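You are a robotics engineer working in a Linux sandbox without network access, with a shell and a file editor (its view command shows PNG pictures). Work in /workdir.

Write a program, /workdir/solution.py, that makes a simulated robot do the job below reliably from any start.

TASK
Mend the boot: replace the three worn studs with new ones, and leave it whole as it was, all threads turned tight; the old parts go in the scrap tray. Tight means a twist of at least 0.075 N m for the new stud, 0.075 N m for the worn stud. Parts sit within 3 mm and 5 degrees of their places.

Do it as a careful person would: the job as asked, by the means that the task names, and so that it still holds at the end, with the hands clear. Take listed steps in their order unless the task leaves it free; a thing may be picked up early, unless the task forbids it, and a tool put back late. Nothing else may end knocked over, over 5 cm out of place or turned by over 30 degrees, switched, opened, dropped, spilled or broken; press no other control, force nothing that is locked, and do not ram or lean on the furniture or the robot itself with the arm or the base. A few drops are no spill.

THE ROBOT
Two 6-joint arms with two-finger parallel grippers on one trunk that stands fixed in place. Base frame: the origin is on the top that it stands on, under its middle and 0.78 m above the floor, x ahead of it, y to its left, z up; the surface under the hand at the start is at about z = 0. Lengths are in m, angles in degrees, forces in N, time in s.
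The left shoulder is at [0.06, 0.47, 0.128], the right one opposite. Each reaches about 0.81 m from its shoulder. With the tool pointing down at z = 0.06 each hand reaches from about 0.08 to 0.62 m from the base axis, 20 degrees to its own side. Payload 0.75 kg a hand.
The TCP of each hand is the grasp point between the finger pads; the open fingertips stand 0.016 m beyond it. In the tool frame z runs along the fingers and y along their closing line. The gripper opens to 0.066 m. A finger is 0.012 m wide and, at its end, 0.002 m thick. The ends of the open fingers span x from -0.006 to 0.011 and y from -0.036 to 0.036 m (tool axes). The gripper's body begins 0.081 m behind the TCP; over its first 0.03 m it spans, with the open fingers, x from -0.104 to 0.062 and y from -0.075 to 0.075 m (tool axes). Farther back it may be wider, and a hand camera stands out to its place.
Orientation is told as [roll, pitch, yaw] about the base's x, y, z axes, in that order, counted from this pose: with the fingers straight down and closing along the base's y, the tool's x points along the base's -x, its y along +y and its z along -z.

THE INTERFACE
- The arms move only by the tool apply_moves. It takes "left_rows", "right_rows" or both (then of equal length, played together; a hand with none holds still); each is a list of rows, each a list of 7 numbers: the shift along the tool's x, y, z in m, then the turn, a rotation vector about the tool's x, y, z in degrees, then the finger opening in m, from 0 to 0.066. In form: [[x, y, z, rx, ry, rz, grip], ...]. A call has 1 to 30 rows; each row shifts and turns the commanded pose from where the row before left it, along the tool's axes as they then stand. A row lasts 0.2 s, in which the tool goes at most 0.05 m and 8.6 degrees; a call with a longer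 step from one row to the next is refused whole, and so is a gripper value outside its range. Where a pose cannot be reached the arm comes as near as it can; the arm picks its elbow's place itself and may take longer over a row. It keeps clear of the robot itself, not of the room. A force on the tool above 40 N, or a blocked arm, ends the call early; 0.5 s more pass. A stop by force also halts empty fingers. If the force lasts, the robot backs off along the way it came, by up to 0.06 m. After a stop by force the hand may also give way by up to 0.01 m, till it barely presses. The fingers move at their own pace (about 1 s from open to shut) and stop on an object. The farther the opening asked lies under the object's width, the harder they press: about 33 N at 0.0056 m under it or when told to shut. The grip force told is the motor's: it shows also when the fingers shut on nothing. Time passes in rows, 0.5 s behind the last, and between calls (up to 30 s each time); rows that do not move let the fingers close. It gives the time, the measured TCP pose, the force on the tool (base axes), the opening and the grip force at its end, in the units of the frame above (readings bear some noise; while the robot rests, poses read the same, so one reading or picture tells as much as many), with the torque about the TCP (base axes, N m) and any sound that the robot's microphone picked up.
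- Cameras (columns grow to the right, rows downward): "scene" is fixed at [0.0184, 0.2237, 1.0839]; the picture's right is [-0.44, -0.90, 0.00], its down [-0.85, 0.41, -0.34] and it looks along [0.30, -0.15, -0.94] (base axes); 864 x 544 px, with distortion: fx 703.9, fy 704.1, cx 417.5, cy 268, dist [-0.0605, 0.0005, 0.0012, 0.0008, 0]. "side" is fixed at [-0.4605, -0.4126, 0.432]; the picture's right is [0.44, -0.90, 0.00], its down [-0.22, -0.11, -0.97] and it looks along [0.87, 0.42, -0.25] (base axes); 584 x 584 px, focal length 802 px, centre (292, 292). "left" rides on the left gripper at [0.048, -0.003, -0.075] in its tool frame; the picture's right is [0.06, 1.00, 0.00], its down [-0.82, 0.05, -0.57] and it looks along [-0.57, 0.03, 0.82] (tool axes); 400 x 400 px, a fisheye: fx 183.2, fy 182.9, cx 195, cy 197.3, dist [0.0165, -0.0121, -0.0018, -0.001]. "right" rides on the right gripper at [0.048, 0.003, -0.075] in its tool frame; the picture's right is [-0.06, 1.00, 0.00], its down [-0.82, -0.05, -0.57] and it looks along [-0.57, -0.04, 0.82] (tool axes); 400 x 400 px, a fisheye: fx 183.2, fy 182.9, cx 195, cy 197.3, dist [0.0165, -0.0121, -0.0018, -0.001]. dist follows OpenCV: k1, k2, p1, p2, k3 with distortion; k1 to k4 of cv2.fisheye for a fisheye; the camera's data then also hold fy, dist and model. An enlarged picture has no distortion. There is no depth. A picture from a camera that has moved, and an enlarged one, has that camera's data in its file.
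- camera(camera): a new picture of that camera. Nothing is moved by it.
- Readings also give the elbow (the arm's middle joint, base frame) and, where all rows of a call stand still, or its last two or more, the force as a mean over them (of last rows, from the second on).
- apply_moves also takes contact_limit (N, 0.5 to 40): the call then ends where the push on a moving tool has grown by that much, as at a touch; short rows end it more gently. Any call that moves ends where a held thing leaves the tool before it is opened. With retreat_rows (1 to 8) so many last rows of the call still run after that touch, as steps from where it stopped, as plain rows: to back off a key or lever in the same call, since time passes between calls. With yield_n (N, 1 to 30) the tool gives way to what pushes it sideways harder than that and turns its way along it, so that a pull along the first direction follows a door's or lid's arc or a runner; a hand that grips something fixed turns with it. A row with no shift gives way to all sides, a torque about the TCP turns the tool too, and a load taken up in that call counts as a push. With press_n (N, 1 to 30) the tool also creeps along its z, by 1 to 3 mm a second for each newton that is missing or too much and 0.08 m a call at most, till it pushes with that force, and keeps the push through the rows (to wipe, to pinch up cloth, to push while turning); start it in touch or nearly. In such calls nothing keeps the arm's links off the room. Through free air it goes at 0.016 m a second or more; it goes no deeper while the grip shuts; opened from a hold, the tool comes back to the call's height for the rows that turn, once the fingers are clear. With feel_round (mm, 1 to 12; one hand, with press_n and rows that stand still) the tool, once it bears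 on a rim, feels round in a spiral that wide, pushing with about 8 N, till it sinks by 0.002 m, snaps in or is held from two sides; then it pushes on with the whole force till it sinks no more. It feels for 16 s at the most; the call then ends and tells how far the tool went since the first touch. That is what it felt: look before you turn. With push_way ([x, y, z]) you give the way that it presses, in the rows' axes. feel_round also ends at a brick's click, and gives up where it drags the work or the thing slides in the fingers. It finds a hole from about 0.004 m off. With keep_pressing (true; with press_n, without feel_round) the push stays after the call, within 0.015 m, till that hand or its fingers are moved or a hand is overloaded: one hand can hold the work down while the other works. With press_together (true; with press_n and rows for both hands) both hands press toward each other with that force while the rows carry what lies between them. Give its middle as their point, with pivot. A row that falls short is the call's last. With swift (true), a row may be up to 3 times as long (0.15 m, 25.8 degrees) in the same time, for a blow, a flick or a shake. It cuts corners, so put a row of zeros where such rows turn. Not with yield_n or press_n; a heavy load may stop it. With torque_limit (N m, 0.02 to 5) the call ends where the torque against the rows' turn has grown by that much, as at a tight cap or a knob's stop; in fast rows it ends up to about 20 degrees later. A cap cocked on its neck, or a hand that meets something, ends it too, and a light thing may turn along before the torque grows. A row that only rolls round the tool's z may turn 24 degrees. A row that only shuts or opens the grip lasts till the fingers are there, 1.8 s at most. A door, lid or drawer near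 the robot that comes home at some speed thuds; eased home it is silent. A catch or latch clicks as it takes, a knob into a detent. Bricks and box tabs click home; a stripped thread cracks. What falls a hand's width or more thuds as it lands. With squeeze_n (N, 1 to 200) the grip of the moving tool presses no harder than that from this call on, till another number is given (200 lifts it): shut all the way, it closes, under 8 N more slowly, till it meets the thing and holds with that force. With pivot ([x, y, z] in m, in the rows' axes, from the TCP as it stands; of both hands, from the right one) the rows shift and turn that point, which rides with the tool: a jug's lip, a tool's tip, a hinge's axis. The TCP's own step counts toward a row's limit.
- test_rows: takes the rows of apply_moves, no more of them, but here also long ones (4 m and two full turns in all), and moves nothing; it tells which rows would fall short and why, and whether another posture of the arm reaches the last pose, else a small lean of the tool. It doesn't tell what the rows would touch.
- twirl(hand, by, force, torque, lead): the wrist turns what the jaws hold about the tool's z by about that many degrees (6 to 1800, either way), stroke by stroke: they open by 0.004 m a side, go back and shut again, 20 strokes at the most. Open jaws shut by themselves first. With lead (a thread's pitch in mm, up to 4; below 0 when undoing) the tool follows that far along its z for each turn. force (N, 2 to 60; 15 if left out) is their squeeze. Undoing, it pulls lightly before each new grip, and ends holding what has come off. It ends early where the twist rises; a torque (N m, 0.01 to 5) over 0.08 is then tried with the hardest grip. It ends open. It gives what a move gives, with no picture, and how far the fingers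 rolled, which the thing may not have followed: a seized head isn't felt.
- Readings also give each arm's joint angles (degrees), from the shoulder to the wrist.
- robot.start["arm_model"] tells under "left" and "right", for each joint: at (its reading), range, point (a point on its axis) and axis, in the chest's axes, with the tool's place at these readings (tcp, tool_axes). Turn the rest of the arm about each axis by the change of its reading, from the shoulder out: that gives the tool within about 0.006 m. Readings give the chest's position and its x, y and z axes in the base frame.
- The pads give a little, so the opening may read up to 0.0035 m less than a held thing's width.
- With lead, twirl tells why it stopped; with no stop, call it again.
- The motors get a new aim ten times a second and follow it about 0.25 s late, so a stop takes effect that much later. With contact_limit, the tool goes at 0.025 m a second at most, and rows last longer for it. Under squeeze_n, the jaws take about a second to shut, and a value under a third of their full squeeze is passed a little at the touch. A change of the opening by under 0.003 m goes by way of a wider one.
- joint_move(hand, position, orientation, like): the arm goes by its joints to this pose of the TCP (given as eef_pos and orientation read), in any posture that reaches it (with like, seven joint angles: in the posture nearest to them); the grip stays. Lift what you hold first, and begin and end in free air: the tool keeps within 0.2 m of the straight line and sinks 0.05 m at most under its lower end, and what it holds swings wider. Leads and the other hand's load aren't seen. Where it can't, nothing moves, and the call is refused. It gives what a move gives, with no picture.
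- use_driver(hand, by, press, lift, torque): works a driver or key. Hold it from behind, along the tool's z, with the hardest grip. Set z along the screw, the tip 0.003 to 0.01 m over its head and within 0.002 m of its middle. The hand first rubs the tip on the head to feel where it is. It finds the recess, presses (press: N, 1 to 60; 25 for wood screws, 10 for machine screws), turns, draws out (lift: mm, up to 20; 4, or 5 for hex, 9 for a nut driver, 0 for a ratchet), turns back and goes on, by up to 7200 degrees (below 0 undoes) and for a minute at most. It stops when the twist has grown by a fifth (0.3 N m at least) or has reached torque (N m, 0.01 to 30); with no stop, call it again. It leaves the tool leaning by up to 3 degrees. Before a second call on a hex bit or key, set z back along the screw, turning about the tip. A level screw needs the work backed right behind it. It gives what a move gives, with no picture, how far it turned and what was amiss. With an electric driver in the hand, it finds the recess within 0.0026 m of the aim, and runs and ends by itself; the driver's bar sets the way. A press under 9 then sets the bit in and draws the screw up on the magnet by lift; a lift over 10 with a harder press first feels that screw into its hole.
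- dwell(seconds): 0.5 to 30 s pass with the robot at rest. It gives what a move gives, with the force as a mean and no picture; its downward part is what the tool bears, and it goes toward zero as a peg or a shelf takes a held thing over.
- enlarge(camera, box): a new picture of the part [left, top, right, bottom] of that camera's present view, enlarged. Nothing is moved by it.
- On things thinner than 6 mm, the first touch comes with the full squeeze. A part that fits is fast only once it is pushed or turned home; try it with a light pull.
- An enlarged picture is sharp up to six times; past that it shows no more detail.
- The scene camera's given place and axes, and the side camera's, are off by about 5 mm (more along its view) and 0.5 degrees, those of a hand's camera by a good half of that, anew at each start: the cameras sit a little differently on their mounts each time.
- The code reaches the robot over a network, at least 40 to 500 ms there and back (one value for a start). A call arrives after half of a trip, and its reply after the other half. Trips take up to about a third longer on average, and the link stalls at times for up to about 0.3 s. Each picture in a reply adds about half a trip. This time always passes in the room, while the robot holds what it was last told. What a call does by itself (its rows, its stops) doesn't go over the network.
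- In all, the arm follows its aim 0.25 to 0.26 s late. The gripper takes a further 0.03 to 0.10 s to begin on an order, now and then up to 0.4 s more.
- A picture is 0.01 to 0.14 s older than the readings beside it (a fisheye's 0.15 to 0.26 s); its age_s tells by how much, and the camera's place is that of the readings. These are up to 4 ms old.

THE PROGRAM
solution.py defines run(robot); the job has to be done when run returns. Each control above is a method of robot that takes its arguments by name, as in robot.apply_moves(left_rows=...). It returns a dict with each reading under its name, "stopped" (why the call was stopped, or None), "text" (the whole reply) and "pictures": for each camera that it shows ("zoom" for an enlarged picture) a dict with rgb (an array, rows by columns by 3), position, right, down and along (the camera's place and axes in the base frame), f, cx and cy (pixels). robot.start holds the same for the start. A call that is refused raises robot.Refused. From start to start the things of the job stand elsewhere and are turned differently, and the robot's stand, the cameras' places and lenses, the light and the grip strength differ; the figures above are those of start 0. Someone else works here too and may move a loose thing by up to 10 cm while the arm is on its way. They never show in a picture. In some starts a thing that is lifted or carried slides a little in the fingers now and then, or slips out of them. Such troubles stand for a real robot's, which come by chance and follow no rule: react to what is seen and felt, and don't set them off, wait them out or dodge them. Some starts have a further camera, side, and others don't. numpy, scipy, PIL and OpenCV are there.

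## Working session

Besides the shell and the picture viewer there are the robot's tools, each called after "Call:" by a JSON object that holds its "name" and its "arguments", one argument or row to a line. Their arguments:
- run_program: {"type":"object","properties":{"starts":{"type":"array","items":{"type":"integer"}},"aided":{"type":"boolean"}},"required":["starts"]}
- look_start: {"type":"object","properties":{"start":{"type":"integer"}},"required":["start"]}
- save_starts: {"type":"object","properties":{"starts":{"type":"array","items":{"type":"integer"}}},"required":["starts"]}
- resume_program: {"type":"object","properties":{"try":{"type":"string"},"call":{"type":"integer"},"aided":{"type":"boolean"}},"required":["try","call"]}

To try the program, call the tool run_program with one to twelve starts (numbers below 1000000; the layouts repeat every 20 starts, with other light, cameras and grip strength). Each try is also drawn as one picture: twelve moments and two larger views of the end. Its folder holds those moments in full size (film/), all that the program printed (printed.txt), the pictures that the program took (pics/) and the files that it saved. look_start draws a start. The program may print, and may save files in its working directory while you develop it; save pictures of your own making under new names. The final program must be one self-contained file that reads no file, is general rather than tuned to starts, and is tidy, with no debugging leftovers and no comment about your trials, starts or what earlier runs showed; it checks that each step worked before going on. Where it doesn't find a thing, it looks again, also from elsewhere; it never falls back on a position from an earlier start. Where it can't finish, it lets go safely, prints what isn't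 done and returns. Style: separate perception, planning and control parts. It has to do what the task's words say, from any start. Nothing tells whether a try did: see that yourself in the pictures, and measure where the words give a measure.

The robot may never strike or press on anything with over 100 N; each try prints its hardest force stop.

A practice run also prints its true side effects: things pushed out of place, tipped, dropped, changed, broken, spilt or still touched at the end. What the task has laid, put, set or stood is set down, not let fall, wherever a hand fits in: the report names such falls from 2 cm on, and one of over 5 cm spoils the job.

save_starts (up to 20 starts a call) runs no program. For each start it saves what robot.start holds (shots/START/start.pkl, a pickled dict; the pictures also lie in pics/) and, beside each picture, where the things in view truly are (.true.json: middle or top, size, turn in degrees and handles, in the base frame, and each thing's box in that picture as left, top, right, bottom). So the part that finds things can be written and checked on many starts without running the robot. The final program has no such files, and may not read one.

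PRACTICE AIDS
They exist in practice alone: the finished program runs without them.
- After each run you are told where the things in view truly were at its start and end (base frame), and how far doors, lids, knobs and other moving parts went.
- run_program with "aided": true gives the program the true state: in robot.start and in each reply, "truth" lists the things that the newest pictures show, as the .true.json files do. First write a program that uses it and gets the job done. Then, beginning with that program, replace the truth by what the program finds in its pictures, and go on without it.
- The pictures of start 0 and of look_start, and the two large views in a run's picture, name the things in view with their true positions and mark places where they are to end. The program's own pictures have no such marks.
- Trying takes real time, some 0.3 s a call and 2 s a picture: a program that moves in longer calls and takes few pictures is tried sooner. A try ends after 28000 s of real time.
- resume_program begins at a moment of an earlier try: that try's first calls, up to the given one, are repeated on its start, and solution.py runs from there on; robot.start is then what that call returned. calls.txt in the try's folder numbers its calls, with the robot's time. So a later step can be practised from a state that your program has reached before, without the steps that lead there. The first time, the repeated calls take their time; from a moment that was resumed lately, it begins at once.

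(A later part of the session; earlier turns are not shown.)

```bash
cd /workdir && cat src/3_*.py src/4_*.py
```

```text
# ======================================================================================
# Estimation
# ======================================================================================

SIDES = ("left", "right")
JOINTS = [0, 1, 3, 4, 5, 6]                 # the joints that move, among the seven that are read
FINGERTIPS = 0.0165                         # how far they stand beyond the TCP


def read_joints(reading, side):
    return np.array(reading[side + "_joint angles"], float)[JOINTS]


class Chain:
    """An arm as its model describes it."""

    def __init__(self, start, side):
        model, chest = start["arm_model"][side], np.array(start["chest position"])
        self.zero = np.array(model["at"])[JOINTS]
        self.points = np.array(model["point"])[JOINTS] + chest
        self.axes = unit(np.array(model["axis"], float)[JOINTS])
        self.tool = Pose(np.array(model["tcp"]) + chest, orthonormal(model["tool_axes"]))
        _, self.shoulder, elbow, _, wrist, _ = self.points
        self.span = norm(elbow - self.shoulder) + norm(wrist - elbow)
        self.hand_length = norm(self.tool.p - wrist)
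        self.roll_sign = np.sign(self.axes[5] @ self.tool.R[:, 2])

    def forward(self, joints):
        """The tool's pose, and a point and the direction of each joint's axis."""
        moved, points, axes = Pose(np.zeros(3), np.eye(3)), [], []
        for point, axis, angle in zip(self.points, self.axes, joints - self.zero):
            points.append(moved @ point)
            axes.append(moved.R @ axis)
            moved = moved @ Pose.about(point, axis * angle)
        return moved @ self.tool, np.array(points), np.array(axes)

    def inverse(self, goal, joints):
        """The joint angles near the given ones that put the tool at the goal."""
        for _ in range(30):
            tool, points, axes = self.forward(joints)
            error = np.r_[goal.p - tool.p, 0.2 * RAD * turn_vector(goal.R @ tool.R.T)]
            if norm(error) < 1e-5:
                break
            slopes = RAD * np.vstack([np.cross(axes, tool.p - points).T, 0.2 * axes.T])
            step = np.linalg.solve(slopes.T @ slopes + 1e-9 * np.eye(6), slopes.T @ error)
            joints = joints + step * min(1, 15 / abs(step).max())
            joints[2] = max(joints[2], 15)      # the elbow is never quite straight
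        return joints

    @staticmethod
    def loads(points, axes):
        """Roughly the torque of the links' weight about each joint."""
        masses = np.array([(points[1] + points[2]) / 2, (points[2] + points[4]) / 2, points[5]])
        return np.array([7.5 * (np.cross(masses[first:] - point, -UP) @ axis).sum()
                         for point, axis, first in zip(points, axes, (0, 0, 1, 2, 2, 2))])


@dataclass(eq=False)
class Place:
    """A seat on the boot or in the rack. Its kind is what stands there: new, worn, socket or None."""
    kind: str
    on_boot: bool
    yaw: float
    slots: np.ndarray


@dataclass
class Bearing:
    mark: np.ndarray
    ray: np.ndarray             # in the camera's axes
    spread: float
    distance: float = None


@dataclass
class Look:
    side: str                   # a hand, or None for the scene camera
    joints: np.ndarray
    read: Pose
    own: np.ndarray             # slots of the error that this look has to itself
    board: np.ndarray           # slots of the board's shift at its time
    bearings: dict = field(default_factory=dict)


class Survey:
    """One least-squares estimate of where the seats are and of how arms and cameras misread their poses.

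    An arm's readings err by an offset and a bending under load in each joint, and its camera sits
    askew on its mount. The board may be nudged whenever a hand has worked on it.
    """

    def __init__(self, start):
        self.value, self.prior, self.spread = np.zeros(0), np.zeros(0), np.zeros(0)
        self.covariance = np.zeros((0, 0))
        self.looks, self.fixes, self.last_look = [], [], {}
        self.chains = {side: Chain(start, side) for side in SIDES}
        self.mounts = {side: read_tool(start, side).inverse() @ View(start["pictures"][side]).pose for side in SIDES}
        self.offsets = {side: self.unknown(0, [1, 1.5, 1.5, 2.5, 2.5, 3.5]) for side in SIDES}
        self.bending = {side: self.unknown(0, [0.01, 0.25, 0.3, 0.6, 0.6, 0.01]) for side in SIDES}
        self.askew = {side: self.unknown(0, [0.003] * 3 + [0.35] * 3) for side in SIDES}
        self.scene = self.unknown(0, [0.006] * 3 + [0.5] * 3)
        self.size_bias = self.unknown(0, [0.004])
        self.levels, self.board, self.middle = {}, None, None

    def unknown(self, prior, spread):
        """Add unknowns and give their slots."""
        count, prior = len(spread), np.broadcast_to(prior, len(spread))
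        self.value, self.prior = np.r_[self.value, prior], np.r_[self.prior, prior]
        self.spread = np.r_[self.spread, spread]
        self.covariance = np.pad(self.covariance, (0, count))
        self.covariance[-count:, -count:] = np.diag(np.square(spread))
        return np.arange(len(self.value) - count, len(self.value))

    # ---- The seats

    def begin_map(self, middle):
        self.board = self.unknown(0, [1e-5, 1e-5, 1e-3])
        self.middle = middle if self.middle is None else self.middle

    def add_place(self, kind, on_boot, yaw, seat):
        if on_boot not in self.levels:
            self.levels[on_boot] = self.unknown(seat[2], [0.012])
        return Place(kind, on_boot, yaw, np.r_[self.unknown(seat[:2], [0.05, 0.05]), self.levels[on_boot]])

    def board_was_touched(self):
        self.board = self.unknown(self.value[self.board], [0.0012, 0.0012, 0.3])

    def height(self, on_boot):
        return self.value[self.levels[on_boot][0]]

    def seat(self, place, board=None):
        x, y, angle = self.value[self.board if board is None else board]
        return Pose.about(self.middle, angle * UP) @ self.value[place.slots] + [x, y, 0]

    def stud_pose(self, place):
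        return Pose(self.seat(place), turn(place.yaw * UP))

    # ---- The arms and cameras

    def misreading(self, side, joints):
        """The motion that takes the read pose of a tool to its true one, with the joints' axes and loads."""
        _, points, axes = self.chains[side].forward(joints)
        loads = Chain.loads(points, axes)
        errors = self.value[self.offsets[side]] + self.value[self.bending[side]] * loads
        motion = Pose(np.zeros(3), np.eye(3))
        for point, axis, error in zip(points, axes, errors):
            motion = motion @ Pose.about(point, axis * error)
        return motion, points, axes, loads

    def correction(self, side, joints):
        """The misreading, with what the hand's last look showed beyond it."""
        motion = self.misreading(side, joints)[0]
        if side not in self.last_look:
            return motion
        look = self.last_look[side]
        own = self.value[look.own]
        return Pose.about(look.read @ self.mounts[side].p, own[3:]).shifted(own[:3]) @ motion

    def mount(self, side):
        """The pose of a hand's camera in its tool's frame."""
        askew = self.value[self.askew[side]]
        return Pose(self.mounts[side].p + askew[:3], turn(askew[3:]) @ self.mounts[side].R)

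    def hand_look(self, side, reading):
        own = self.unknown(0, [0.0003] * 3 + [0.15] * 3)
        self.looks.append(Look(side, read_joints(reading, side), read_tool(reading, side), own, self.board))
        self.last_look[side] = self.looks[-1]
        return self.looks[-1]

    def scene_look(self, picture):
        return Look(None, None, View(picture).pose, self.scene, self.board)

    def camera(self, look):
        """The true pose of a look's camera, and how its place and turn depend on the unknowns."""
        slopes = np.zeros((6, len(self.value)))
        slopes[:, look.own] = np.diag([1, 1, 1, RAD, RAD, RAD])
        pose = look.read
        if look.side:
            motion, points, axes, loads = self.misreading(look.side, look.joints)
            mount = self.mount(look.side)
            pose = motion @ look.read @ mount
            by_joint = RAD * np.vstack([np.cross(axes, look.read @ mount.p - points).T, axes.T])
            slopes[:, self.offsets[look.side]] = by_joint
            slopes[:, self.bending[look.side]] = by_joint * loads
            slopes[:3, self.askew[look.side][:3]] = look.read.R
            slopes[3:, self.askew[look.side][3:]] = look.read.R * RAD
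        own = self.value[look.own]
        return Pose(pose.p + own[:3], turn(own[3:]) @ pose.R), slopes

    def sight_line(self, look, camera, place, mark):
        """Direction and distance of a place's mark from the camera, and the slopes of both (log distance)."""
        pose, by_camera = camera
        seat = self.seat(place, look.board)
        distance, ray = norm(seat + mark - pose.p), unit(seat + mark - pose.p)
        apart = -by_camera[:3]
        apart[:, place.slots] += np.eye(3)
        apart[:, look.board] += np.column_stack([*np.eye(3)[:2], RAD * np.cross(UP, seat - self.middle)])
        return ray, distance, apart / distance + skew(ray) @ by_camera[3:], ray @ apart / distance

    def fix_mount(self, side, point, ray):
        """Note that a hand's camera sees this point of the tool in this direction (tool frame)."""
        mount, slots = self.mount(side), self.askew[side]
        distance, expected = norm(point - mount.p), unit(point - mount.p)
        across = across_of(expected)
        slopes = np.hstack([-across / distance, across @ skew(expected) * RAD])
        spread = 0.00015 / distance
        self.fixes.append((slots, slopes / spread, (across @ ray + slopes @ self.value[slots]) / spread))

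    def solve(self):
        for _ in range(3):
            rows, gaps = [np.diag(1 / self.spread)], [(self.prior - self.value) / self.spread]
            for slots, slopes, target in self.fixes:
                rows.append(np.zeros((len(slopes), len(self.value))))
                rows[-1][:, slots] = slopes
                gaps.append(target - slopes @ self.value[slots])
            trusted = sum(map(len, gaps))
            for look in filter(lambda look: look.bearings, self.looks):
                camera = self.camera(look)
                for place, seen in look.bearings.items():
                    ray, distance, by_ray, by_distance = self.sight_line(look, camera, place, seen.mark)
                    across = across_of(camera[0].R @ seen.ray)
                    rows.append(across @ by_ray / seen.spread)
                    gaps.append(-across @ ray / seen.spread)
                    if seen.distance:
                        by_distance[self.size_bias] += 1
                        rows.append(by_distance[None] / 0.007)
                        gaps.append((np.log(seen.distance / distance) - self.value[self.size_bias]) / 0.007)
            A, b = np.vstack(rows) * self.spread, np.concatenate(gaps)
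            weight = np.ones(len(b))
            for _ in range(5):          # bearings that fit badly count less and less
                normal = (A * weight[:, None]).T @ A
                step = np.linalg.solve(normal, A.T @ (weight * b))
                weight[trusted:] = 1 / (1 + ((b - A @ step)[trusted:] / 2.5) ** 2)
            self.value = self.value + step * self.spread
        self.covariance = np.linalg.inv(normal) * np.outer(self.spread, self.spread)


def across_of(direction):
    first = unit(np.cross(direction, np.eye(3)[abs(direction).argmin()]))
    return np.array([first, np.cross(direction, first)])


def consistent_choice(options, covariance):
    """From (index, score, offset, spread) options pick at most one per index, such that all agree.

    The covariance is that of the offsets, two numbers per index.
    """
    best = (0, [])
    for seed in options:
        mean, cov, chosen, total, left = np.zeros(len(covariance)), covariance, [], 0, [seed]
        while left:
            gains = []
            for index, score, offset, spread in left:
                k = slice(2 * index, 2 * index + 2)
                weight = np.linalg.inv(cov[k, k] + spread ** 2 * np.eye(2))
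                gains.append((40 * (score - 0.14) - (offset - mean[k]) @ weight @ (offset - mean[k]) / 2, k, weight))
            pick = max(range(len(left)), key=lambda n: gains[n][0])
            gain, k, weight = gains[pick]
            if chosen and gain < 0:
                break
            chosen.append(left[pick])
            total += gain
            mean = mean + cov[:, k] @ weight @ (left[pick][2] - mean[k])
            cov = cov - cov[:, k] @ weight @ cov[k]
            left = [option for option in options if all(option[0] != other[0] for other in chosen)]
        best = max(best, (total, chosen), key=lambda entry: entry[0])
    return best[1]


# ======================================================================================
# Planning
# ======================================================================================

# A hand is placed by its pinch (the point on its axis between the ends of the pads), the way
# it points, and its twist (its roll from the arm's own plane; a rising twist tightens).
PINCH = 0.015                   # the pinch, from the TCP
PINCH_HEIGHT = 0.0055           # where it takes a stud, above the stud's seat
HOVER = 0.07                    # height above the boot's seats at which a hand looks and travels
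TWIST_LIMIT = 155
FLATS_TURN = 30                 # the pads lie flat on a stud this far round from its outline's yaw
ELBOW_MARGIN = 0.011            # the wrist stays so far inside the arm's span
# Blocks that stand out of the gripper, as x, y and z ranges in the tool frame.
GRIPPER_BLOCKS = [((-0.018, 0.018), (-0.075, 0.075), (-0.097, -0.070)),
                  ((0.0, 0.062), (-0.008, 0.008), (-0.100, -0.070)),
                  ((-0.104, -0.060), (-0.022, 0.022), (-0.135, -0.095)),
                  ((-0.020, 0.020), (-0.035, 0.035), (-0.070, -0.020))]
GRIPPER_POINTS = np.array([point for block in GRIPPER_BLOCKS for point in
                           itertools.product(*(np.linspace(*span, 3) for span in block))])


def pinch_of(pose):
    return pose.p + PINCH * pose.R[:, 2]


def lean_of(pose):
    return norm(turn_between(-UP, pose.R[:, 2]))


class Reach:
    """The poses that one arm can take."""

    def __init__(self, chain):
        self.chain = chain

    def outward(self, point):
        return unit(level(point - self.chain.shoulder, 0))

    def heading(self, point):
        out = self.outward(point)
        return np.arctan2(out[1], out[0]) / RAD

    def twist_of(self, pose):
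        upright = turn(turn_between(pose.R[:, 2], -UP)) @ pose.R
        return wrap(self.heading(pinch_of(pose)) - np.arctan2(-upright[0, 1], upright[1, 1]) / RAD)

    def stretch(self, point, R):
        """The pose with its pinch at the point and these axes, leaned outward as far as the reach needs."""
        sideways = np.cross(self.outward(point), UP)
        for lean in np.arange(0, 60, 0.5):
            axes = turn(sideways * lean) @ R
            wrist = point - axes[:, 2] * (self.chain.hand_length + PINCH)
            if norm(wrist - self.chain.shoulder) < self.chain.span - ELBOW_MARGIN:
                break
        return Pose(point - PINCH * axes[:, 2], axes)

    def axes(self, point, twist, pointing=-UP):
        return turn(turn_between(-UP, pointing)) @ turn((self.heading(point) - twist) * UP) @ POINT_DOWN

    def stance(self, point, twist=0.0, pointing=-UP):
        return self.stretch(point, self.axes(point, twist, pointing))

    def leg(self, start, goal, step=0.025):
        """Poses along the straight way from start to goal, each within reach."""
        a, b = pinch_of(start), pinch_of(goal)
        first, last = self.twist_of(start), self.twist_of(goal)
        count = int(max(1, np.ceil(norm(b - a) / step), np.ceil(abs(last - first) / 30)))
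        return [self.stance(a + (b - a) * t, first + (last - first) * t,
                            unit(start.R[:, 2] * (1 - t) + goal.R[:, 2] * t))
                for t in np.arange(1, count) / count] + [goal]

    def above(self, pose, z):
        return self.stretch(level(pinch_of(pose), z), pose.R)

    def raised(self, pose, height):
        """The pose swung up about the shoulder."""
        arm = level(pinch_of(pose) - self.chain.shoulder, 0)
        return Pose.about(self.chain.shoulder, np.cross(unit(arm), UP) * height / norm(arm) / RAD) @ pose


@dataclass
class Boot:
    """The room that the boot takes up."""
    sole: Blob
    top: float

    def clearance(self, pose):
        points = pose @ GRIPPER_POINTS
        return np.maximum(-self.sole.depth_of(points) - 0.005, points[:, 2] - self.top).min()

    def hides(self, eye, point):
        return point[2] < self.top - 0.04 and self.sole.depth_of(meet_level(eye, point - eye, self.top))[0] > -0.02


def crowding(boot, pose):
    """A cost that grows as the gripper comes near the boot."""
    return (max(0.0, 0.016 - boot.clearance(pose)) / 0.004) ** 2


def in_clear_view(tool, mount, point, opening, holding):
    """Whether a hand's camera sees a stud at the point past its own fingers, and steeply enough."""
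    ray = tool.inverse() @ point - mount.p
    if norm(ray) > 0.33 or unit(tool.R @ ray)[2] > -0.45 or unit(ray) @ mount.R[:, 2] < 0.5:
        return False
    share = (FINGERTIPS - mount.p[2]) / ray[2]
    x, y, _ = mount.p + share * ray
    radius = HEX_RADIUS * MM * share
    return x - radius > 0.008 - 0.2 * max(0, abs(y) - opening / 2) or (not holding and abs(y) + radius < opening / 2)


def work_lean(reach, seat):
    return lean_of(reach.stance(seat + PINCH_HEIGHT * UP))


def plan_pick(reach, boot, stud, socket):
    """(cost, pose) to take a spare stud such that it will stand upright when the hand leans at the socket."""
    tilt = turn([0, work_lean(reach, socket) / np.cos((180 - TWIST_LIMIT) * RAD), 0])
    point = stud.p + PINCH_HEIGHT * UP
    options = []
    for yaw in FLATS_TURN + np.arange(0, 360, 60):
        wanted = stud.R @ turn(yaw * UP) @ POINT_DOWN @ tilt
        pose = reach.stretch(point, wanted)
        if abs(reach.twist_of(pose)) <= TWIST_LIMIT:
            askew = abs(np.arcsin(pose.R[2, 1]) / RAD)        # the pads should be level across
            options.append((askew + 0.5 * norm(turn_vector(pose.R @ wanted.T)) + crowding(boot, pose), pose))
    return min(options, key=lambda option: option[0])


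def plan_entry(reach, held, seat):
    """The pose that holds a stud (held: its pose in the tool frame) upright with its seat at the point."""
    straighten = turn(turn_between(-held.R[:, 2], UP))
    options = []
    for twist in np.arange(-TWIST_LIMIT, 31, 15.0):
        wanted = reach.axes(seat, twist) @ straighten
        R = reach.stretch(seat + wanted @ (PINCH * UP - held.p), wanted).R
        options.append((norm(turn_vector(R @ wanted.T)) + twist / 70, Pose(seat - R @ held.p, R)))
    return min(options, key=lambda option: option[0])[1]


def plan_drop(reach, boot, point):
    """(cost, pose) with the pinch at a point in the tray."""
    toward = unit(level(boot.sole.middle - point, 0))
    poses = [reach.stance(point, twist, unit(slope * toward - UP))
             for twist in np.arange(-150, 151, 30.0) for slope in (0, 0.2)]
    return min(((0.15 * lean_of(pose) + crowding(boot, pose) - 10 * min(boot.clearance(pose), 0.05), pose)
                for pose in poses), key=lambda option: option[0])
```

```bash
cd /workdir && cat src/5_*.py
```

```text
# ======================================================================================
# Control
# ======================================================================================

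WIDE, ASIDE, SHUT = 0.066, 0.029, 0.0       # finger openings; at ASIDE they pass round a stud
FIRM, HARDEST = 20, 200                     # squeeze in N
STROKE_END = 150                            # the wrist rolls between these readings, either way
SHOULDER, ROLL = np.eye(6)[1], np.eye(6)[5]
FRICTION_BAND = np.array([0.15, 0.65, 0.45, 0.15, 0.15, 0.3])   # how far each joint trails its command
LEFT_ALONE = np.array([0.35, 0, 1.0, 0, 0, 0])                  # errors of a joint that the others make up for


class Dropped(Trouble):
    """The held stud has left the fingers."""


class Hand:
    """Moves one hand to true poses, by way of the survey's correction of its readings.

    The large joints stick, so near the work the shoulder alone sets the height and the wrist
    makes the corrections across.
    """

    def __init__(self, robot, side, survey):
        self.robot, self.side, self.survey = robot, side, survey
        self.chain = survey.chains[side]
        self.reach = Reach(self.chain)
        self.reading = robot.start
        self.opening = WIDE
        self.lead = np.zeros(6)             # how far the command is ahead of each joint

    # ---- Readings

    @property
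    def joints(self):
        return read_joints(self.reading, self.side)

    @property
    def pose(self):
        return self.survey.correction(self.side, self.joints) @ read_tool(self.reading, self.side)

    @property
    def pinch(self):
        return pinch_of(self.pose)

    @property
    def wrist(self):
        """The wrist's roll; it rises when tightening."""
        return self.chain.roll_sign * self.joints[5]

    @property
    def width(self):
        return self.reading[self.side + "_grip_width"]

    @property
    def holding(self):
        return self.opening == SHUT and self.width > 0.004

    @property
    def lift(self):
        """The upward force on the tool."""
        return self.reading.get(self.side + "_mean force", self.reading[self.side + "_contact_force"])[2]

    @property
    def twisting(self):
        """The torque with which the wrist tightens."""
        return -np.dot(self.reading[self.side + "_ft_torque"], read_tool(self.reading, self.side).R[:, 2])

    # ---- Rows

    def row(self, shift=(0, 0, 0), vector=(0, 0, 0)):
        return [float(v) for v in (*shift, *vector, self.opening)]

    def rows_by(self, motion, step=0.03):
        vector = turn_vector(motion.R)
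        count = int(max(1, np.ceil(norm(motion.p) / step), np.ceil(norm(vector) / 8)))
        return [self.row(turn(vector * k / count).T @ motion.p / count, vector / count) for k in range(count)]

    def roll_rows(self, angle, pitch=0.0, rate=23):
        count = int(max(1, np.ceil(abs(angle) / rate)))
        return [self.row((0, 0, pitch * MM * angle / 360 / count), (0, 0, angle / count))] * count

    def joint_motion(self, joints, change):
        return self.chain.forward(joints)[0].inverse() @ self.chain.forward(joints + change)[0]

    def send(self, rows, change=0, **options):
        """Play rows that change the joints' command so much; gives whether a limit stopped them."""
        was_holding, before = self.holding, self.joints
        for first in range(0, len(rows), 30):
            self.reading = self.robot.apply_moves(**{self.side + "_rows": rows[first:first + 30]}, **options)
            if self.reading["stopped"]:
                break
        self.lead = np.clip(self.lead + change - (self.joints - before), -FRICTION_BAND, FRICTION_BAND) * (1 - ROLL)
        log_call(self, len(rows), options)  #DEV
        if was_holding and self.opening == SHUT and not self.holding:
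            raise Dropped("a stud slipped out of the fingers")
        if self.reading["stopped"] and "torque_limit" not in options:
            raise Trouble(f"the {self.side} hand met something")
        return bool(self.reading["stopped"])

    # ---- Long moves

    def readings_for(self, goal, joints):
        """What the pose and the joints will read when the tool is truly at the goal."""
        offset = self.chain.forward(self.joints)[0].p - read_tool(self.reading, self.side).p
        for _ in range(2):
            read = self.survey.correction(self.side, joints).inverse() @ goal
            joints = self.chain.inverse(read.shifted(offset), joints)
        return read, joints

    def go(self, goal, step=0.03):
        rows, last, joints, lead = [], read_tool(self.reading, self.side), self.joints, self.lead
        for pose in self.reach.leg(self.pose, goal):
            read, after = self.readings_for(pose, joints)
            lead = np.where(abs(after - joints) > 0.15, np.sign(after - joints) * FRICTION_BAND, lead)
            command = read @ self.joint_motion(after, lead - self.lead)
            rows += self.rows_by(last.inverse() @ command, step)
            last, joints = command, after
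        self.send(rows)
        self.lead = lead

    def travel(self, goal, z):
        """Go straight up to the height z, then over to the goal, rolling on the spot first."""
        if self.pinch[2] < z - 0.012:
            self.go(self.reach.above(self.pose, z), 0.015)
        angle = self.reach.twist_of(goal) - self.reach.twist_of(self.pose)
        if abs(angle) > 40:
            self.send(self.roll_rows(angle))
        self.go(goal)

    # ---- Fine moves

    def nudge(self, step, rest=0):
        """Move the joints by small angles, first taking up the slack of those that have to turn back."""
        way = np.sign(step) * (abs(step) > 0.06)
        change = step + way * (FRICTION_BAND - way * self.lead) * (1 - ROLL)
        self.send(self.rows_by(self.joint_motion(self.joints, change), 0.006) + [self.row()] * rest, change)

    def swing(self, height, rest=0):
        """Raise or lower the hand by the shoulder alone."""
        self.nudge(-SHOULDER * height / norm((self.pinch - self.chain.shoulder)[:2]) / RAD, rest)

    def settle(self, goal, across=0.0008, along=0.0016, tries=8):
        """Bring the pinch to that of the goal, within these bounds; gives the error that is left."""
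        for attempt in range(tries + 1):
            error = pinch_of(goal) - self.pinch
            _, points, axes = self.chain.forward(self.joints)
            slopes = np.vstack([np.cross(axes, pinch_of(read_tool(self.reading, self.side)) - points).T * RAD, axes.T])
            gap = np.r_[error, turn_vector(goal.R @ self.pose.R.T)]
            if attempt == tries or (norm(error[:2]) < across and abs(error[2]) < along and norm(gap[3:]) < 2):
                log("settle", attempt, error / MM, norm(gap[3:]))  #DEV
                return error
            if abs(error[2]) < 0.7 * along:
                gap[2] = 0
            free = abs(np.linalg.solve(slopes, gap)) >= LEFT_ALONE
            weights, step = np.array([1e4] * 3 + [1] * 3), np.zeros(6)
            step[free] = np.linalg.lstsq(slopes[:, free] * weights[:, None], gap * weights, rcond=None)[0]
            self.nudge(step)

    def touch_down(self, most):
        """Lower the hand until it bears lightly on something; gives whether it does."""
        start, lowered = self.pinch[2], 0
        while start - self.pinch[2] < most:
            self.swing(-0.0035, rest=2)
            lowered += 0.0035
            lag = lowered - (start - self.pinch[2])
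            if lag > 0.013 or (lag > 0.005 and self.lift > 5):
                return True
        return False

    def comes_away(self):
        """Pull lightly on the held stud: does it rise, or is it still in its thread?"""
        self.shut(HARDEST)
        start = self.pinch[2]
        for pull in range(1, 6):
            self.swing(0.004, rest=2)
            if self.pinch[2] - start > 0.0035:
                return True
            if pull > 1 and self.lift < -11:
                break
        self.send(self.rows_by(self.joint_motion(self.joints, SHOULDER * (FRICTION_BAND + 0.4 * pull))))
        self.lead = np.zeros(6)
        return False

    # ---- Fingers and wrist

    def open(self, opening):
        if opening != self.opening:
            self.opening = opening
            self.send([self.row()])

    def shut(self, squeeze):
        self.opening = SHUT
        self.send([self.row()], squeeze_n=squeeze)
        return self.holding

    def roll(self, angle, pitch=0.0, rate=23, **options):
        """Gives how far the wrist rolled, and whether a limit stopped it."""
        before = self.wrist
        stopped = self.send(self.roll_rows(angle, pitch, rate), **options)
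        return self.wrist - before, stopped

    def regrip(self, direction, point):
        """Let go of a stud, roll back by whole flats for a stroke in that direction, and take it at the point."""
        flats = (STROKE_END + 8 + direction * self.wrist) // 60
        twist = self.reach.twist_of(self.pose) - direction * 60 * flats
        self.open(ASIDE)
        self.roll(-direction * 60 * flats)
        error = self.settle(self.reach.stance(point, twist), 0.0013, 0.0018)
        if norm(error) > 0.004 or not self.shut(FIRM):
            raise Trouble("the fingers lost their place on a stud")

    def tighten(self, torque):
        """Twist a seated stud home in small steps. Gives whether the torque was reached, and the angle."""
        self.shut(HARDEST)
        start, width, last = self.wrist, self.width, 0
        while self.wrist - start < 24 and self.wrist < 168 and self.width < width + 0.001:
            self.send(self.roll_rows(2) + [self.row()] * 2)
            if min(last, self.twisting) > torque:
                return True, self.wrist - start
            last = self.twisting
        return False, self.wrist - start
```

```bash
cd /workdir && cat src/6_*.py src/7_*.py src/dev.py; cat build.sh v.sh
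```

```text
# ======================================================================================
# Looking: takes the pictures and feeds the survey
# ======================================================================================

BENCH = np.array([0.35, 0.0, 0.0])          # the middle of what both hands can reach
ROUGH_LEVELS = {True: 0.13, False: 0.03}    # planes in which the sole and the rack are first sought
SOLE_BELOW_SEATS = 0.008
STUD_COUNT = 3


class Eyes:
    def __init__(self, robot, survey):
        self.robot, self.survey = robot, survey
        self.places, self.calibrated = [], set()
        self.overview, self.blobs = None, {}

    def view(self, camera, pose):
        return View(self.robot.camera(camera=camera)["pictures"][camera], pose)

    def enlarged(self, camera, view, points, margin):
        return View(self.robot.enlarge(camera=camera, box=view.box(points, margin))["pictures"]["zoom"], view.pose)

    def those(self, kind, on_boot):
        return [place for place in self.places if place.kind == kind and place.on_boot == on_boot]

    # ---- With the scene camera

    def map_bench(self):
        survey = self.survey
        view = self.view("scene", None)
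        view.pose = survey.camera(survey.scene_look(view.picture))[0]
        sole = find_sole(view, level(BENCH, ROUGH_LEVELS[True]))
        if not sole:
            raise Trouble("the boot was not found")
        near = level(sole.middle, ROUGH_LEVELS[False])
        rack, tray = find_rack(view, near), find_tray(view, near)
        if not rack or not tray:
            raise Trouble("the rack or the tray was not found")
        self.blobs = {"sole": sole, "rack": rack, "tray": tray}
        survey.begin_map(sole.middle)
        self.overview, self.overview_pose = survey.scene_look(view.picture), view.pose
        survey.looks.append(self.overview)
        for blob, kinds, on_boot in ((sole, ("new", "worn"), True), (rack, ("new",), False)):
            fits = scan(self.enlarged("scene", view, blob.outline, 0.015), blob, kinds, on_boot)
            z = np.median([fit.pose.p[2] for fit in fits])
            for fit in fits:
                ray = unit(fit.mark - view.pose.p)
                seat = meet_level(view.pose.p, ray, z + mark_of(fit.kind)[2]) - mark_of(fit.kind)
                self.places.append(survey.add_place(fit.kind, on_boot, fit.yaw, seat))
                self.overview.bearings[self.places[-1]] = Bearing(mark_of(fit.kind), ray @ view.pose.R, 0.0005)
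        survey.solve()
        log_map(self)  #DEV

    def outline(self, name, z):
        """A blob of the overview, where it lies by what is known now."""
        old, new = self.overview_pose, self.survey.camera(self.overview)[0]
        blob = self.blobs[name]
        return Blob(*(meet_level(new.p, (points - old.p) @ old.R @ new.R.T, z)
                      for points in (blob.outline, blob.corners)))

    @property
    def boot(self):
        z = self.survey.height(True)
        return Boot(self.outline("sole", z - SOLE_BELOW_SEATS), z + (HEX_HEIGHT + CAPS["new"][2]) * MM)

    @property
    def tray(self):
        return self.outline("tray", self.survey.height(False) + 0.005)

    # ---- With a hand's camera

    def visible(self, hand, tool, opening):
        mount, boot = self.survey.mount(hand.side), self.boot
        return [place for place in self.places if place.kind
                and in_clear_view(tool, mount, self.survey.seat(place) + mark_of(place.kind), opening, hand.holding)
                and not boot.hides(tool @ mount.p, self.survey.seat(place))]

    def look(self, hand, target, close_ups):
        """Measure the places that a hand sees, so many of them in close-ups; gives those it found."""
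        survey = self.survey
        look = survey.hand_look(hand.side, hand.reading)
        view = self.view(hand.side, survey.camera(look)[0])
        for place, guess in self.recognise(look, view, self.visible(hand, hand.pose, hand.width)):
            fit = locate(view, guess, place.kind, place.on_boot, 3)
            if fit.score > 0.27:
                look.bearings[place] = Bearing(mark_of(place.kind), unit(view.pose.inverse() @ fit.mark), 0.0022)
        survey.solve()
        view.pose = survey.camera(look)[0]
        for place in spread_out(look.bearings, target)[:close_ups]:
            mark = mark_of(place.kind)
            close_up = self.enlarged(hand.side, view, survey.seat(place) + mark, 0.022)
            fit = locate(close_up, survey.stud_pose(place), place.kind, place.on_boot, 3)
            if fit.score > 0.45:
                seen = view.pose.inverse() @ fit.mark
                look.bearings[place] = Bearing(mark, unit(seen), 0.0006, norm(seen))
        survey.solve()
        log_look(self, hand, look)  #DEV
        return list(look.bearings)

    def recognise(self, look, view, places):
        """Match what a picture shows to these places, as far as the uncertainty of the survey allows."""
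        if not places:
            return []
        survey, camera = self.survey, self.survey.camera(look)
        lines = [survey.sight_line(look, camera, place, mark_of(place.kind)) for place in places]
        slopes = np.vstack([across_of(ray) @ by_ray for ray, _, by_ray, _ in lines])
        covariance = slopes @ survey.covariance @ slopes.T
        options = []
        for index, (place, (ray, distance, _, _)) in enumerate(zip(places, lines)):
            spread = np.sqrt(np.diag(covariance)[2 * index:2 * index + 2].max())
            window = np.clip(3.5 * spread * distance / MM, 7, 55)
            options += [(index, score, across_of(ray) @ seen, 0.0012 / distance) for score, seen in
                        candidates(view, survey.stud_pose(place), place.kind, place.on_boot, window)]
        matches = []
        for index, _, offset, _ in consistent_choice(options, covariance):
            ray, distance, _, _ = lines[index]
            shift = distance * (offset @ across_of(ray) + (np.sqrt(1 - offset @ offset) - 1) * ray)
            matches.append((places[index], survey.stud_pose(places[index]).shifted(shift)))
        return matches

    def calibrate(self, hand):
        """Measure how a hand's camera sits, from where it sees the open fingers."""
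        view = View(self.robot.start["pictures"][hand.side], self.survey.mount(hand.side))
        for sign in (-1, 1):
            tip = np.array([0.002, sign * hand.width / 2, 0.010])
            point, ray, score = locate_finger(self.enlarged(hand.side, view, tip, 0.024), hand.width, sign)
            log("finger", score, (ray - unit(point - view.pose.p)) * norm(point - view.pose.p) / MM)  #DEV
            if score > 0.5:
                self.survey.fix_mount(hand.side, point, ray)
                self.calibrated.add(hand.side)
        self.survey.solve()

    def held_stud(self, hand, guess):
        """The pose of the new stud between the fingers, in the tool's frame."""
        view = View(self.robot.start["pictures"][hand.side], self.survey.mount(hand.side))
        close_up = self.enlarged(hand.side, view, guess @ mark_of("new"), 0.024)
        fit = locate(close_up, guess, "new", False, 5, tilt_spread=2)
        log("held", fit.score, fit.pose.p / MM, turn_between(-UP, fit.pose.R[:, 2]), "guess", guess.p / MM, turn_between(-UP, guess.R[:, 2]))  #DEV
        return fit.pose if fit.score > 0.3 else guess

    def tray_spots(self, hand):
        view = self.view(hand.side, hand.pose @ self.survey.mount(hand.side))
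        tray = find_tray(view, self.tray.middle)
        log("tray", self.tray.middle / MM, tray and tray.middle / MM)  #DEV
        return free_spots(view, tray) if tray else []


def spread_out(bearings, first):
    """The places in an order that starts with the given one and keeps their bearings far apart."""
    order = [first] if first in bearings else []
    while len(order) < len(bearings):
        order.append(max((place for place in bearings if place not in order), key=lambda place: (
            (place.kind != "socket") * min([norm(bearings[place].ray - bearings[other].ray) for other in order]
                                           or [bearings[place].ray[2]]))))
    return order


# ======================================================================================
# The job
# ======================================================================================

THREAD = 360 * SHANK_LENGTH / PITCH         # the angle from a thread's first catch to its seat
TORQUE = 0.16                               # well over what counts as tight
CLOSE = 0.032                               # height over its goal from which a hand takes its last look


class Job:
    def __init__(self, robot):
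        self.survey = Survey(robot.start)
        self.eyes = Eyes(robot, self.survey)
        self.hands = [Hand(robot, side, self.survey) for side in SIDES]

    def run(self):
        self.park(self.hands)
        self.eyes.map_bench()
        while self.eyes.those("worn", True):
            hand, place, spare = self.next_step()
            say("=== step", hand.side, self.survey.seat(place) / MM, self.survey.seat(spare) / MM)  #DEV
            self.park([other for other in self.hands if other is not hand])
            self.take_out(hand, place)
            self.scrap(hand)
            held = self.pick(hand, spare, place)
            self.put_in(hand, place, held)
        self.park(self.hands)

    @property
    def travel_height(self):
        known = any(look.side and look.bearings for look in self.survey.looks)
        return self.survey.height(True) + (HOVER if known else 1.5 * HOVER)

    def park(self, hands):
        for hand in hands:
            point = level(hand.chain.shoulder + [0.24, 0, 0], 0.315)
            if norm(pinch_of(hand.pose) - point) > 0.04:
                hand.travel(hand.reach.stance(point), 0.27)

    def next_step(self):
        survey, boot, tray = self.survey, self.eyes.boot, self.eyes.tray
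        worn, spares = self.eyes.those("worn", True), self.eyes.those("new", False)
        costs = {}
        for hand in self.hands:
            to_tray = plan_drop(hand.reach, boot, tray.middle)[0]
            for place, spare in itertools.product(worn, spares):
                seat = survey.seat(place)
                costs[hand, place, spare] = (to_tray + 20 * norm(seat - hand.chain.shoulder) + work_lean(hand.reach, seat)
                                             + plan_pick(hand.reach, boot, survey.stud_pose(spare), seat)[0])
        plans = [list(zip(hands, worn, order)) for order in itertools.permutations(spares, len(worn))
                 for hands in itertools.product(self.hands, repeat=len(worn))]
        best = min(plans, key=lambda plan: sum(costs[step] for step in plan))
        return min(best, key=lambda step: costs[step] + 10 * norm(pinch_of(step[0].pose) - survey.seat(step[1])))

    def best_view(self, hand, place, poses):
        def merit(pose):
            seen = self.eyes.visible(hand, pose, hand.width if hand.holding else WIDE)
            return (sum(1 if other.on_boot == place.on_boot else 0.2 for other in seen) + 2 * (place in seen)
                    - crowding(self.eyes.boot, pose) - abs(hand.reach.twist_of(pose) - hand.wrist) / 400)
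        return max(poses, key=merit)

    def hover(self, hand, place):
        """Bring a hand over a place, and have it find the place from there."""
        point = level(self.survey.seat(place), self.travel_height)
        poses = [hand.reach.stance(point, twist) for twist in np.arange(-150, 151, 30)]
        hand.travel(self.best_view(hand, place, poses), point[2])
        if not hand.holding:
            hand.open(WIDE)
        found = self.eyes.look(hand, place, 2)
        if len(found) < 2 and place not in found:
            raise Trouble("the studs are not where they were")
        if hand.side not in self.eyes.calibrated:
            self.eyes.calibrate(hand)

    def reach_down(self, hand, goal):
        hand.open(ASIDE)
        hand.settle(hand.reach.raised(goal, 0.012), 0.0012, 0.004)
        if norm(hand.settle(goal)) > 0.003:
            raise Trouble("the fingers did not get round a stud")

    def take_out(self, hand, place):
        reach = hand.reach

        def grip_point(undone=0):
            return self.survey.seat(place) + (PINCH_HEIGHT + PITCH * MM * min(undone, THREAD) / 360) * UP
        self.hover(hand, place)
        flat = (reach.heading(grip_point()) - place.yaw - FLATS_TURN) % 60
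        poses = [reach.raised(reach.stance(grip_point(), flat + twist), CLOSE) for twist in (-60, 0, 60)]
        hand.travel(self.best_view(hand, place, poses), 0)
        self.eyes.look(hand, place, 3)
        self.reach_down(hand, reach.stance(grip_point(), hand.wrist + wrap(flat - hand.wrist, 60)))
        if not hand.shut(HARDEST):
            raise Trouble("the worn stud was not between the fingers")
        self.survey.board_was_touched()
        undone = -hand.roll(-60, PITCH, rate=8)[0]
        while undone < 1.7 * THREAD:
            hand.regrip(-1, grip_point(undone))
            stroke = hand.wrist + STROKE_END
            if -100 < THREAD - undone - stroke < 150:       # never let go where the thread is about to end
                stroke = max(60, THREAD - undone - 150)
            undone -= hand.roll(-stroke, PITCH)[0]
            log("undone", undone)  #DEV
            if undone > THREAD - 60 and hand.comes_away():
                place.kind = "socket"
                return
        raise Trouble("a worn stud does not come off")

    def scrap(self, hand):
        reach, boot = hand.reach, self.eyes.boot
        hand.travel(reach.above(plan_drop(reach, boot, self.eyes.tray.middle)[1], self.travel_height), self.travel_height)
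        spots = self.eyes.tray_spots(hand)
        if not spots:
            raise Trouble("the tray was not found")
        spot, _ = max(spots, key=lambda spot: 400 * min(spot[1], 0.022) - 30 * norm(spot[0] - hand.chain.shoulder)
                      + 100 * min(-boot.sole.depth_of(spot[0])[0], 0.07))
        goal = reach.raised(plan_drop(reach, boot, level(spot, self.survey.height(False) + 0.003))[1], 0.02)
        hand.travel(reach.above(goal, self.travel_height), self.travel_height)
        hand.go(goal, 0.02)
        hand.settle(goal, 0.003, 0.008)
        hand.touch_down(0.04)
        hand.open(ASIDE)

    def pick(self, hand, spare, place):
        survey, reach = self.survey, hand.reach

        def plan():
            return plan_pick(reach, self.eyes.boot, survey.stud_pose(spare), survey.seat(place))[1]
        hand.travel(reach.above(plan(), self.travel_height), self.travel_height)
        hand.open(WIDE)
        self.eyes.look(hand, spare, 1)
        hand.go(reach.raised(plan(), 0.04), 0.02)
        if spare not in self.eyes.look(hand, spare, 3):
            raise Trouble("a spare stud is not where it was")
        self.reach_down(hand, plan().shifted(-0.001 * UP))
        if not hand.shut(HARDEST):
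            raise Trouble("the spare stud was not between the fingers")
        held = hand.pose.inverse() @ survey.stud_pose(spare)
        spare.kind = None
        survey.board_was_touched()
        hand.swing(0.02)
        return held

    def put_in(self, hand, place, held):
        survey, reach = self.survey, hand.reach

        def entry(height):
            return reach.raised(plan_entry(reach, held, survey.seat(place) + SHANK_LENGTH * MM * UP), height)
        self.hover(hand, place)
        held = self.eyes.held_stud(hand, held)
        hand.travel(entry(0.024), 0)
        self.eyes.look(hand, place, 3)
        held = self.eyes.held_stud(hand, held)
        hand.settle(entry(0.012), 0.0012, 0.004)
        hand.settle(entry(0.004), 0.0005, 0.002)
        hand.touch_down(0.012)
        log("at mouth", (hand.pose @ held.p - survey.seat(place)) / MM)  #DEV
        survey.board_was_touched()
        done = hand.roll(90, PITCH, rate=8)[0]
        if hand.comes_away():
            raise Trouble("a new stud did not catch its thread")
        place.kind = "new"
        turned = None
        while done < 1.5 * THREAD:
            if turned is None or hand.wrist > STROKE_END - 45:
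                hand.regrip(1, survey.seat(place) + (PINCH_HEIGHT + PITCH * MM * max(0, THREAD - done) / 360) * UP)
            fast = min(THREAD - 70 - done, STROKE_END - hand.wrist)
            if fast > 20:
                turned, stopped = hand.roll(fast, PITCH, torque_limit=0.07)
            else:
                turned, stopped = hand.roll(min(120, STROKE_END - 10 - hand.wrist), PITCH, rate=8, torque_limit=0.05)
            done += turned
            log("done", done)  #DEV
            if stopped:
                tight, turned = hand.tighten(TORQUE)
                done += turned
                log("tight", tight, turned)  #DEV
                if tight:
                    hand.open(ASIDE)
                    return
        raise Trouble("a new stud does not become tight")


def run(robot):
    robot = Counted(robot)  #DEV
    job = Job(robot)
    try:
        job.run()
    except Trouble as trouble:
        print("Not done:", trouble)
        say("TROUBLE", trouble)  #DEV
    finally:  #DEV
        finish(job)  #DEV
import pickle, os
np.set_printoptions(precision=1, suppress=True, linewidth=200)
DBG = []
def say(*a):
    with open('out.txt', 'a') as f: f.write(' '.join(('%.3g' % x) if isinstance(x, float) else str(x) for x in a) + '\n')
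def debug_patch(patch, u, text):
    im = patch.rgb; k = 300 / im.shape[0]; im = cv2.resize(im, (300, 300), interpolation=cv2.INTER_CUBIC)
    for q in u: cv2.circle(im, tuple(int(v) for v in np.round(((q + patch.half + .5) * k - .5) * 16)), 10, (0, 255, 0), -1, cv2.LINE_AA, 4)
    cv2.putText(im, text, (2, 16), 0, .55, (255, 255, 0)); DBG.append(im)
    del DBG[:-400]
def sheet(name, ims=None, cols=8, sz=190):
    from PIL import Image
    ims = DBG if ims is None else ims
    W = Image.new('RGB', (cols * sz, max(1, (len(ims) + cols - 1) // cols) * sz))
    for i, im in enumerate(ims): W.paste(Image.fromarray(im).resize((sz, sz), Image.LANCZOS), ((i % cols) * sz, (i // cols) * sz))
    W.save(name)
def near(r, p, rad=.03):
    return [(t['name'][:4], t['centre'], t['yaw'], t['tilt']) for t in r.get('truth', []) if 'stud' in t['name'] and np.linalg.norm(np.array(t['centre'][:2]) - p[:2]) < rad]
def log(*a): say('   ', *a)
def log_call(h, n, options):
    r = h.reading; P = h.pose
    say('  #%d t%.0f %s n%d' % (CALLS[0], r['t'], h.side[0], n), options or '', pinch_of(P) / MM, 'lean %.1f w%.0f el%.0f g%.1f' % (lean_of(P), h.wrist, h.joints[2], h.width / MM),
        'F', np.array(r[h.side + '_contact_force']), 'Tz %.2f' % h.twisting, (r['stopped'] or '')[:70], near(r, pinch_of(P), .015) if h.opening == 0 else '', ' '.join(l for l in r['text'].split('\n') if 'sound' in l.lower() or 'hear' in l.lower()))
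CALLS = [0]
class Counted:
    def __init__(s, robot): s.__dict__['r'] = robot
    def __getattr__(s, k):
        v = getattr(s.r, k)
        if k in ('apply_moves', 'camera', 'enlarge', 'dwell', 'twirl', 'joint_move'):
            def f(**kw):
                CALLS[0] += 1; return v(**kw)
            return f
        return v
def truth_seat(h_or_r, p):
    best = None
    for t in TRUTH.values():
        q = np.array(t['centre']) - [0, 0, .007 if t['name'].startswith('new') else .004]
        if best is None or norm((q - p)[:2]) < norm((best - p)[:2]): best = q
    return best
TRUTH = {}
def log_map(e):
    for t in e.robot.start.get('truth', []):
        if 'stud' in t['name']: TRUTH[len(TRUTH)] = t
    for p in e.places:
        s = e.survey.seat(p); say('  place', p.kind, p.on_boot, s / MM, 'yaw %.0f' % p.yaw, (s - truth_seat(None, s)) / MM if TRUTH else '')
def log_look(e, hand, look):
    S = e.survey; cam = S.camera(look); out = []
    for p, b in look.bearings.items():
        ray, d, _, _ = S.sight_line(look, cam, p, b.mark)
        out.append('%d%s%s:%.1f%s' % (e.places.index(p), p.kind[0] if p.kind else '-', 'Z' if b.distance else '', norm(cam[0].R @ b.ray - ray) * d / MM, '/%.1f' % ((b.distance - d) / MM) if b.distance else ''))
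    say('  LOOK', hand.side, 'vis', [e.places.index(p) for p in e.visible(hand, hand.pose, hand.width)], ' '.join(out), 'own', S.value[look.own] * [1e3, 1e3, 1e3, 1, 1, 1], 'lev %.1f %.1f' % (S.height(True) / MM, S.height(False) / MM), 'brd', S.value[S.board] * [1e3, 1e3, 1])
def finish(job):
    sheet('sheet.png')
    pickle.dump(job.survey, open('survey.pkl', 'wb')) if False else None
#!/bin/sh
# usage: build.sh dev|final [out]
cd /workdir
out=${2:-solution.py}
if [ "$1" = final ]; then cat src/[0-9]_*.py | grep -v '#DEV' > $out; else cat src/[0-9]_*.py src/dev.py > $out; fi
python3 -m py_compile $out && wc -l $out
#!/bin/sh
# compact view: v.sh run from to
sed -n "${2},${3}p" runs/$1/out.txt | sed -e "s/stopped in row \([0-9]*\) ([a-z ]*): \(the [a-z]*\).\{0,45\}/STOP\1 \2 /; s/{'squeeze_n': \([0-9]*\)}/sq\1/; s/{'\([a-z]\)[a-z_]*': \([0-9.]*\)}/\1\2/; s/[][(),']//g; s/  */ /g; s/ lean / L/"
```

```bash
cd /workdir && ls runs | tail -8; ls runs/016_start0 runs/016_start0/pics | head -40; ls runs/016_start0/pics | wc -l; du -sh runs; df -h /workdir | tail -1; grep -n "tray" runs/016_start0/out.txt | head; tail -14 runs/016_start0/out.txt | cut -c1-200
```

```text
013_start90
014_start0
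014_start1
015_start0
016_start0
016_start1
016_start16
016_start19
runs/016_start0:
calls.txt
film
film.png
out.txt
pics
printed.txt
sheet.png
solution.py

runs/016_start0/pics:
000_left.json
000_left.png
000_right.json
000_right.png
000_scene.json
000_scene.png
000_side.json
000_side.png
003_scene.json
003_scene.png
004_zoom.json
004_zoom.png
005_zoom.json
005_zoom.png
008_right.json
008_right.png
009_zoom.json
009_zoom.png
010_zoom.json
010_zoom.png
011_zoom.json
011_zoom.png
012_zoom.json
012_zoom.png
015_right.json
015_right.png
016_zoom.json
016_zoom.png
018_zoom.json
34
419M	runs
/dev/vda        252G  1.9G   80G   3% /
81:    tray [ 264.2 -179.1   26.3] [ 264.2 -185.1   26.3]
  #63 t111 r n14  [ 257.2 -210.5   45.1] lean 3.7 w-121 el122 g15.4 F [ 1.2 -0.3  1.9] Tz 0.00  [('worn', [0.259, -0.215, 0.046], -68.0, 4)] 
    settle 0 [ 0.5  0.1 -0.6] 0.397
  #64 t112 r n3  [ 257.  -210.6   40.5] lean 3.1 w-121 el122 g15.4 F [0.1 0.  2.3] Tz 0.00  [('worn', [0.258, -0.216, 0.041], -68.0, 4)] 
  #65 t114 r n3  [ 255.6 -211.3   35.5] lean 2.2 w-121 el122 g15.4 F [-1.1 -0.7  2. ] Tz 0.01  [('worn', [0.257, -0.216, 0.036], -68.0, 3)] 
  #66 t115 r n3  [ 254.8 -212.3   30.5] lean 1.4 w-121 el122 g15.4 F [-0.9 -1.   0.8] Tz -0.02  [('worn', [0.256, -0.218, 0.031], -68.0, 2)] 
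  #67 t116 r n3  [ 254.  -213.8   26.4] lean 0.6 w-121 el122 g15.4 F [-1.2 -1.2  1.6] Tz -0.03  [('worn', [0.255, -0.219, 0.027], -68.0, 2)] 
  #68 t117 r n3  [ 253.8 -213.8   25.5] lean 0.4 w-121 el122 g15.4 F [-2.8 -3.6 10.6] Tz 0.00  [('worn', [0.255, -0.219, 0.026], -68.0, 2)] 
  #69 t118 r n3  [ 253.9 -213.7   25.4] lean 0.4 w-121 el122 g15.4 F [-0.6 -2.4 14.9] Tz -0.05  [('worn', [0.255, -0.219, 0.026], -68.0, 2)] 
  #70 t120 r n3  [ 254.7 -213.5   24.4] lean 0.3 w-121 el122 g15.4 F [-2.  -2.7 19.8] Tz -0.04  [('worn', [0.256, -0.218, 0.026], -68.0, 4)] 
  #71 t121 r n3  [ 255.3 -213.5   21.2] lean 0.3 w-121 el122 g15.4 F [-0.4 -3.1 20.4] Tz -0.00  [('worn', [0.256, -0.218, 0.026], -67.0, 8)] 
  #72 t122 r n3  [ 255.6 -213.2   17.5] lean 0.7 w-121 el122 g15.4 F [ 1.3 -1.3 19.4] Tz -0.05  [('worn', [0.257, -0.218, 0.026], -68.0, 15)] 
  #73 t123 r n3  [ 255.6 -213.1   17.1] lean 0.9 w-121 el122 g15.3 F [-3.1 -5.7 26.7] Tz -0.05  [('worn', [0.257, -0.218, 0.026], -68.0, 16)] 
  #74 t124 r n1  [ 254.9 -217.3   17.3] lean 1.9 w-122 el122 g29.0 F [-0.2  2.3  3.4] Tz 0.05 stopped in row 1 (right hand): the force on the tool passed its limit   
TROUBLE the right hand met something
```

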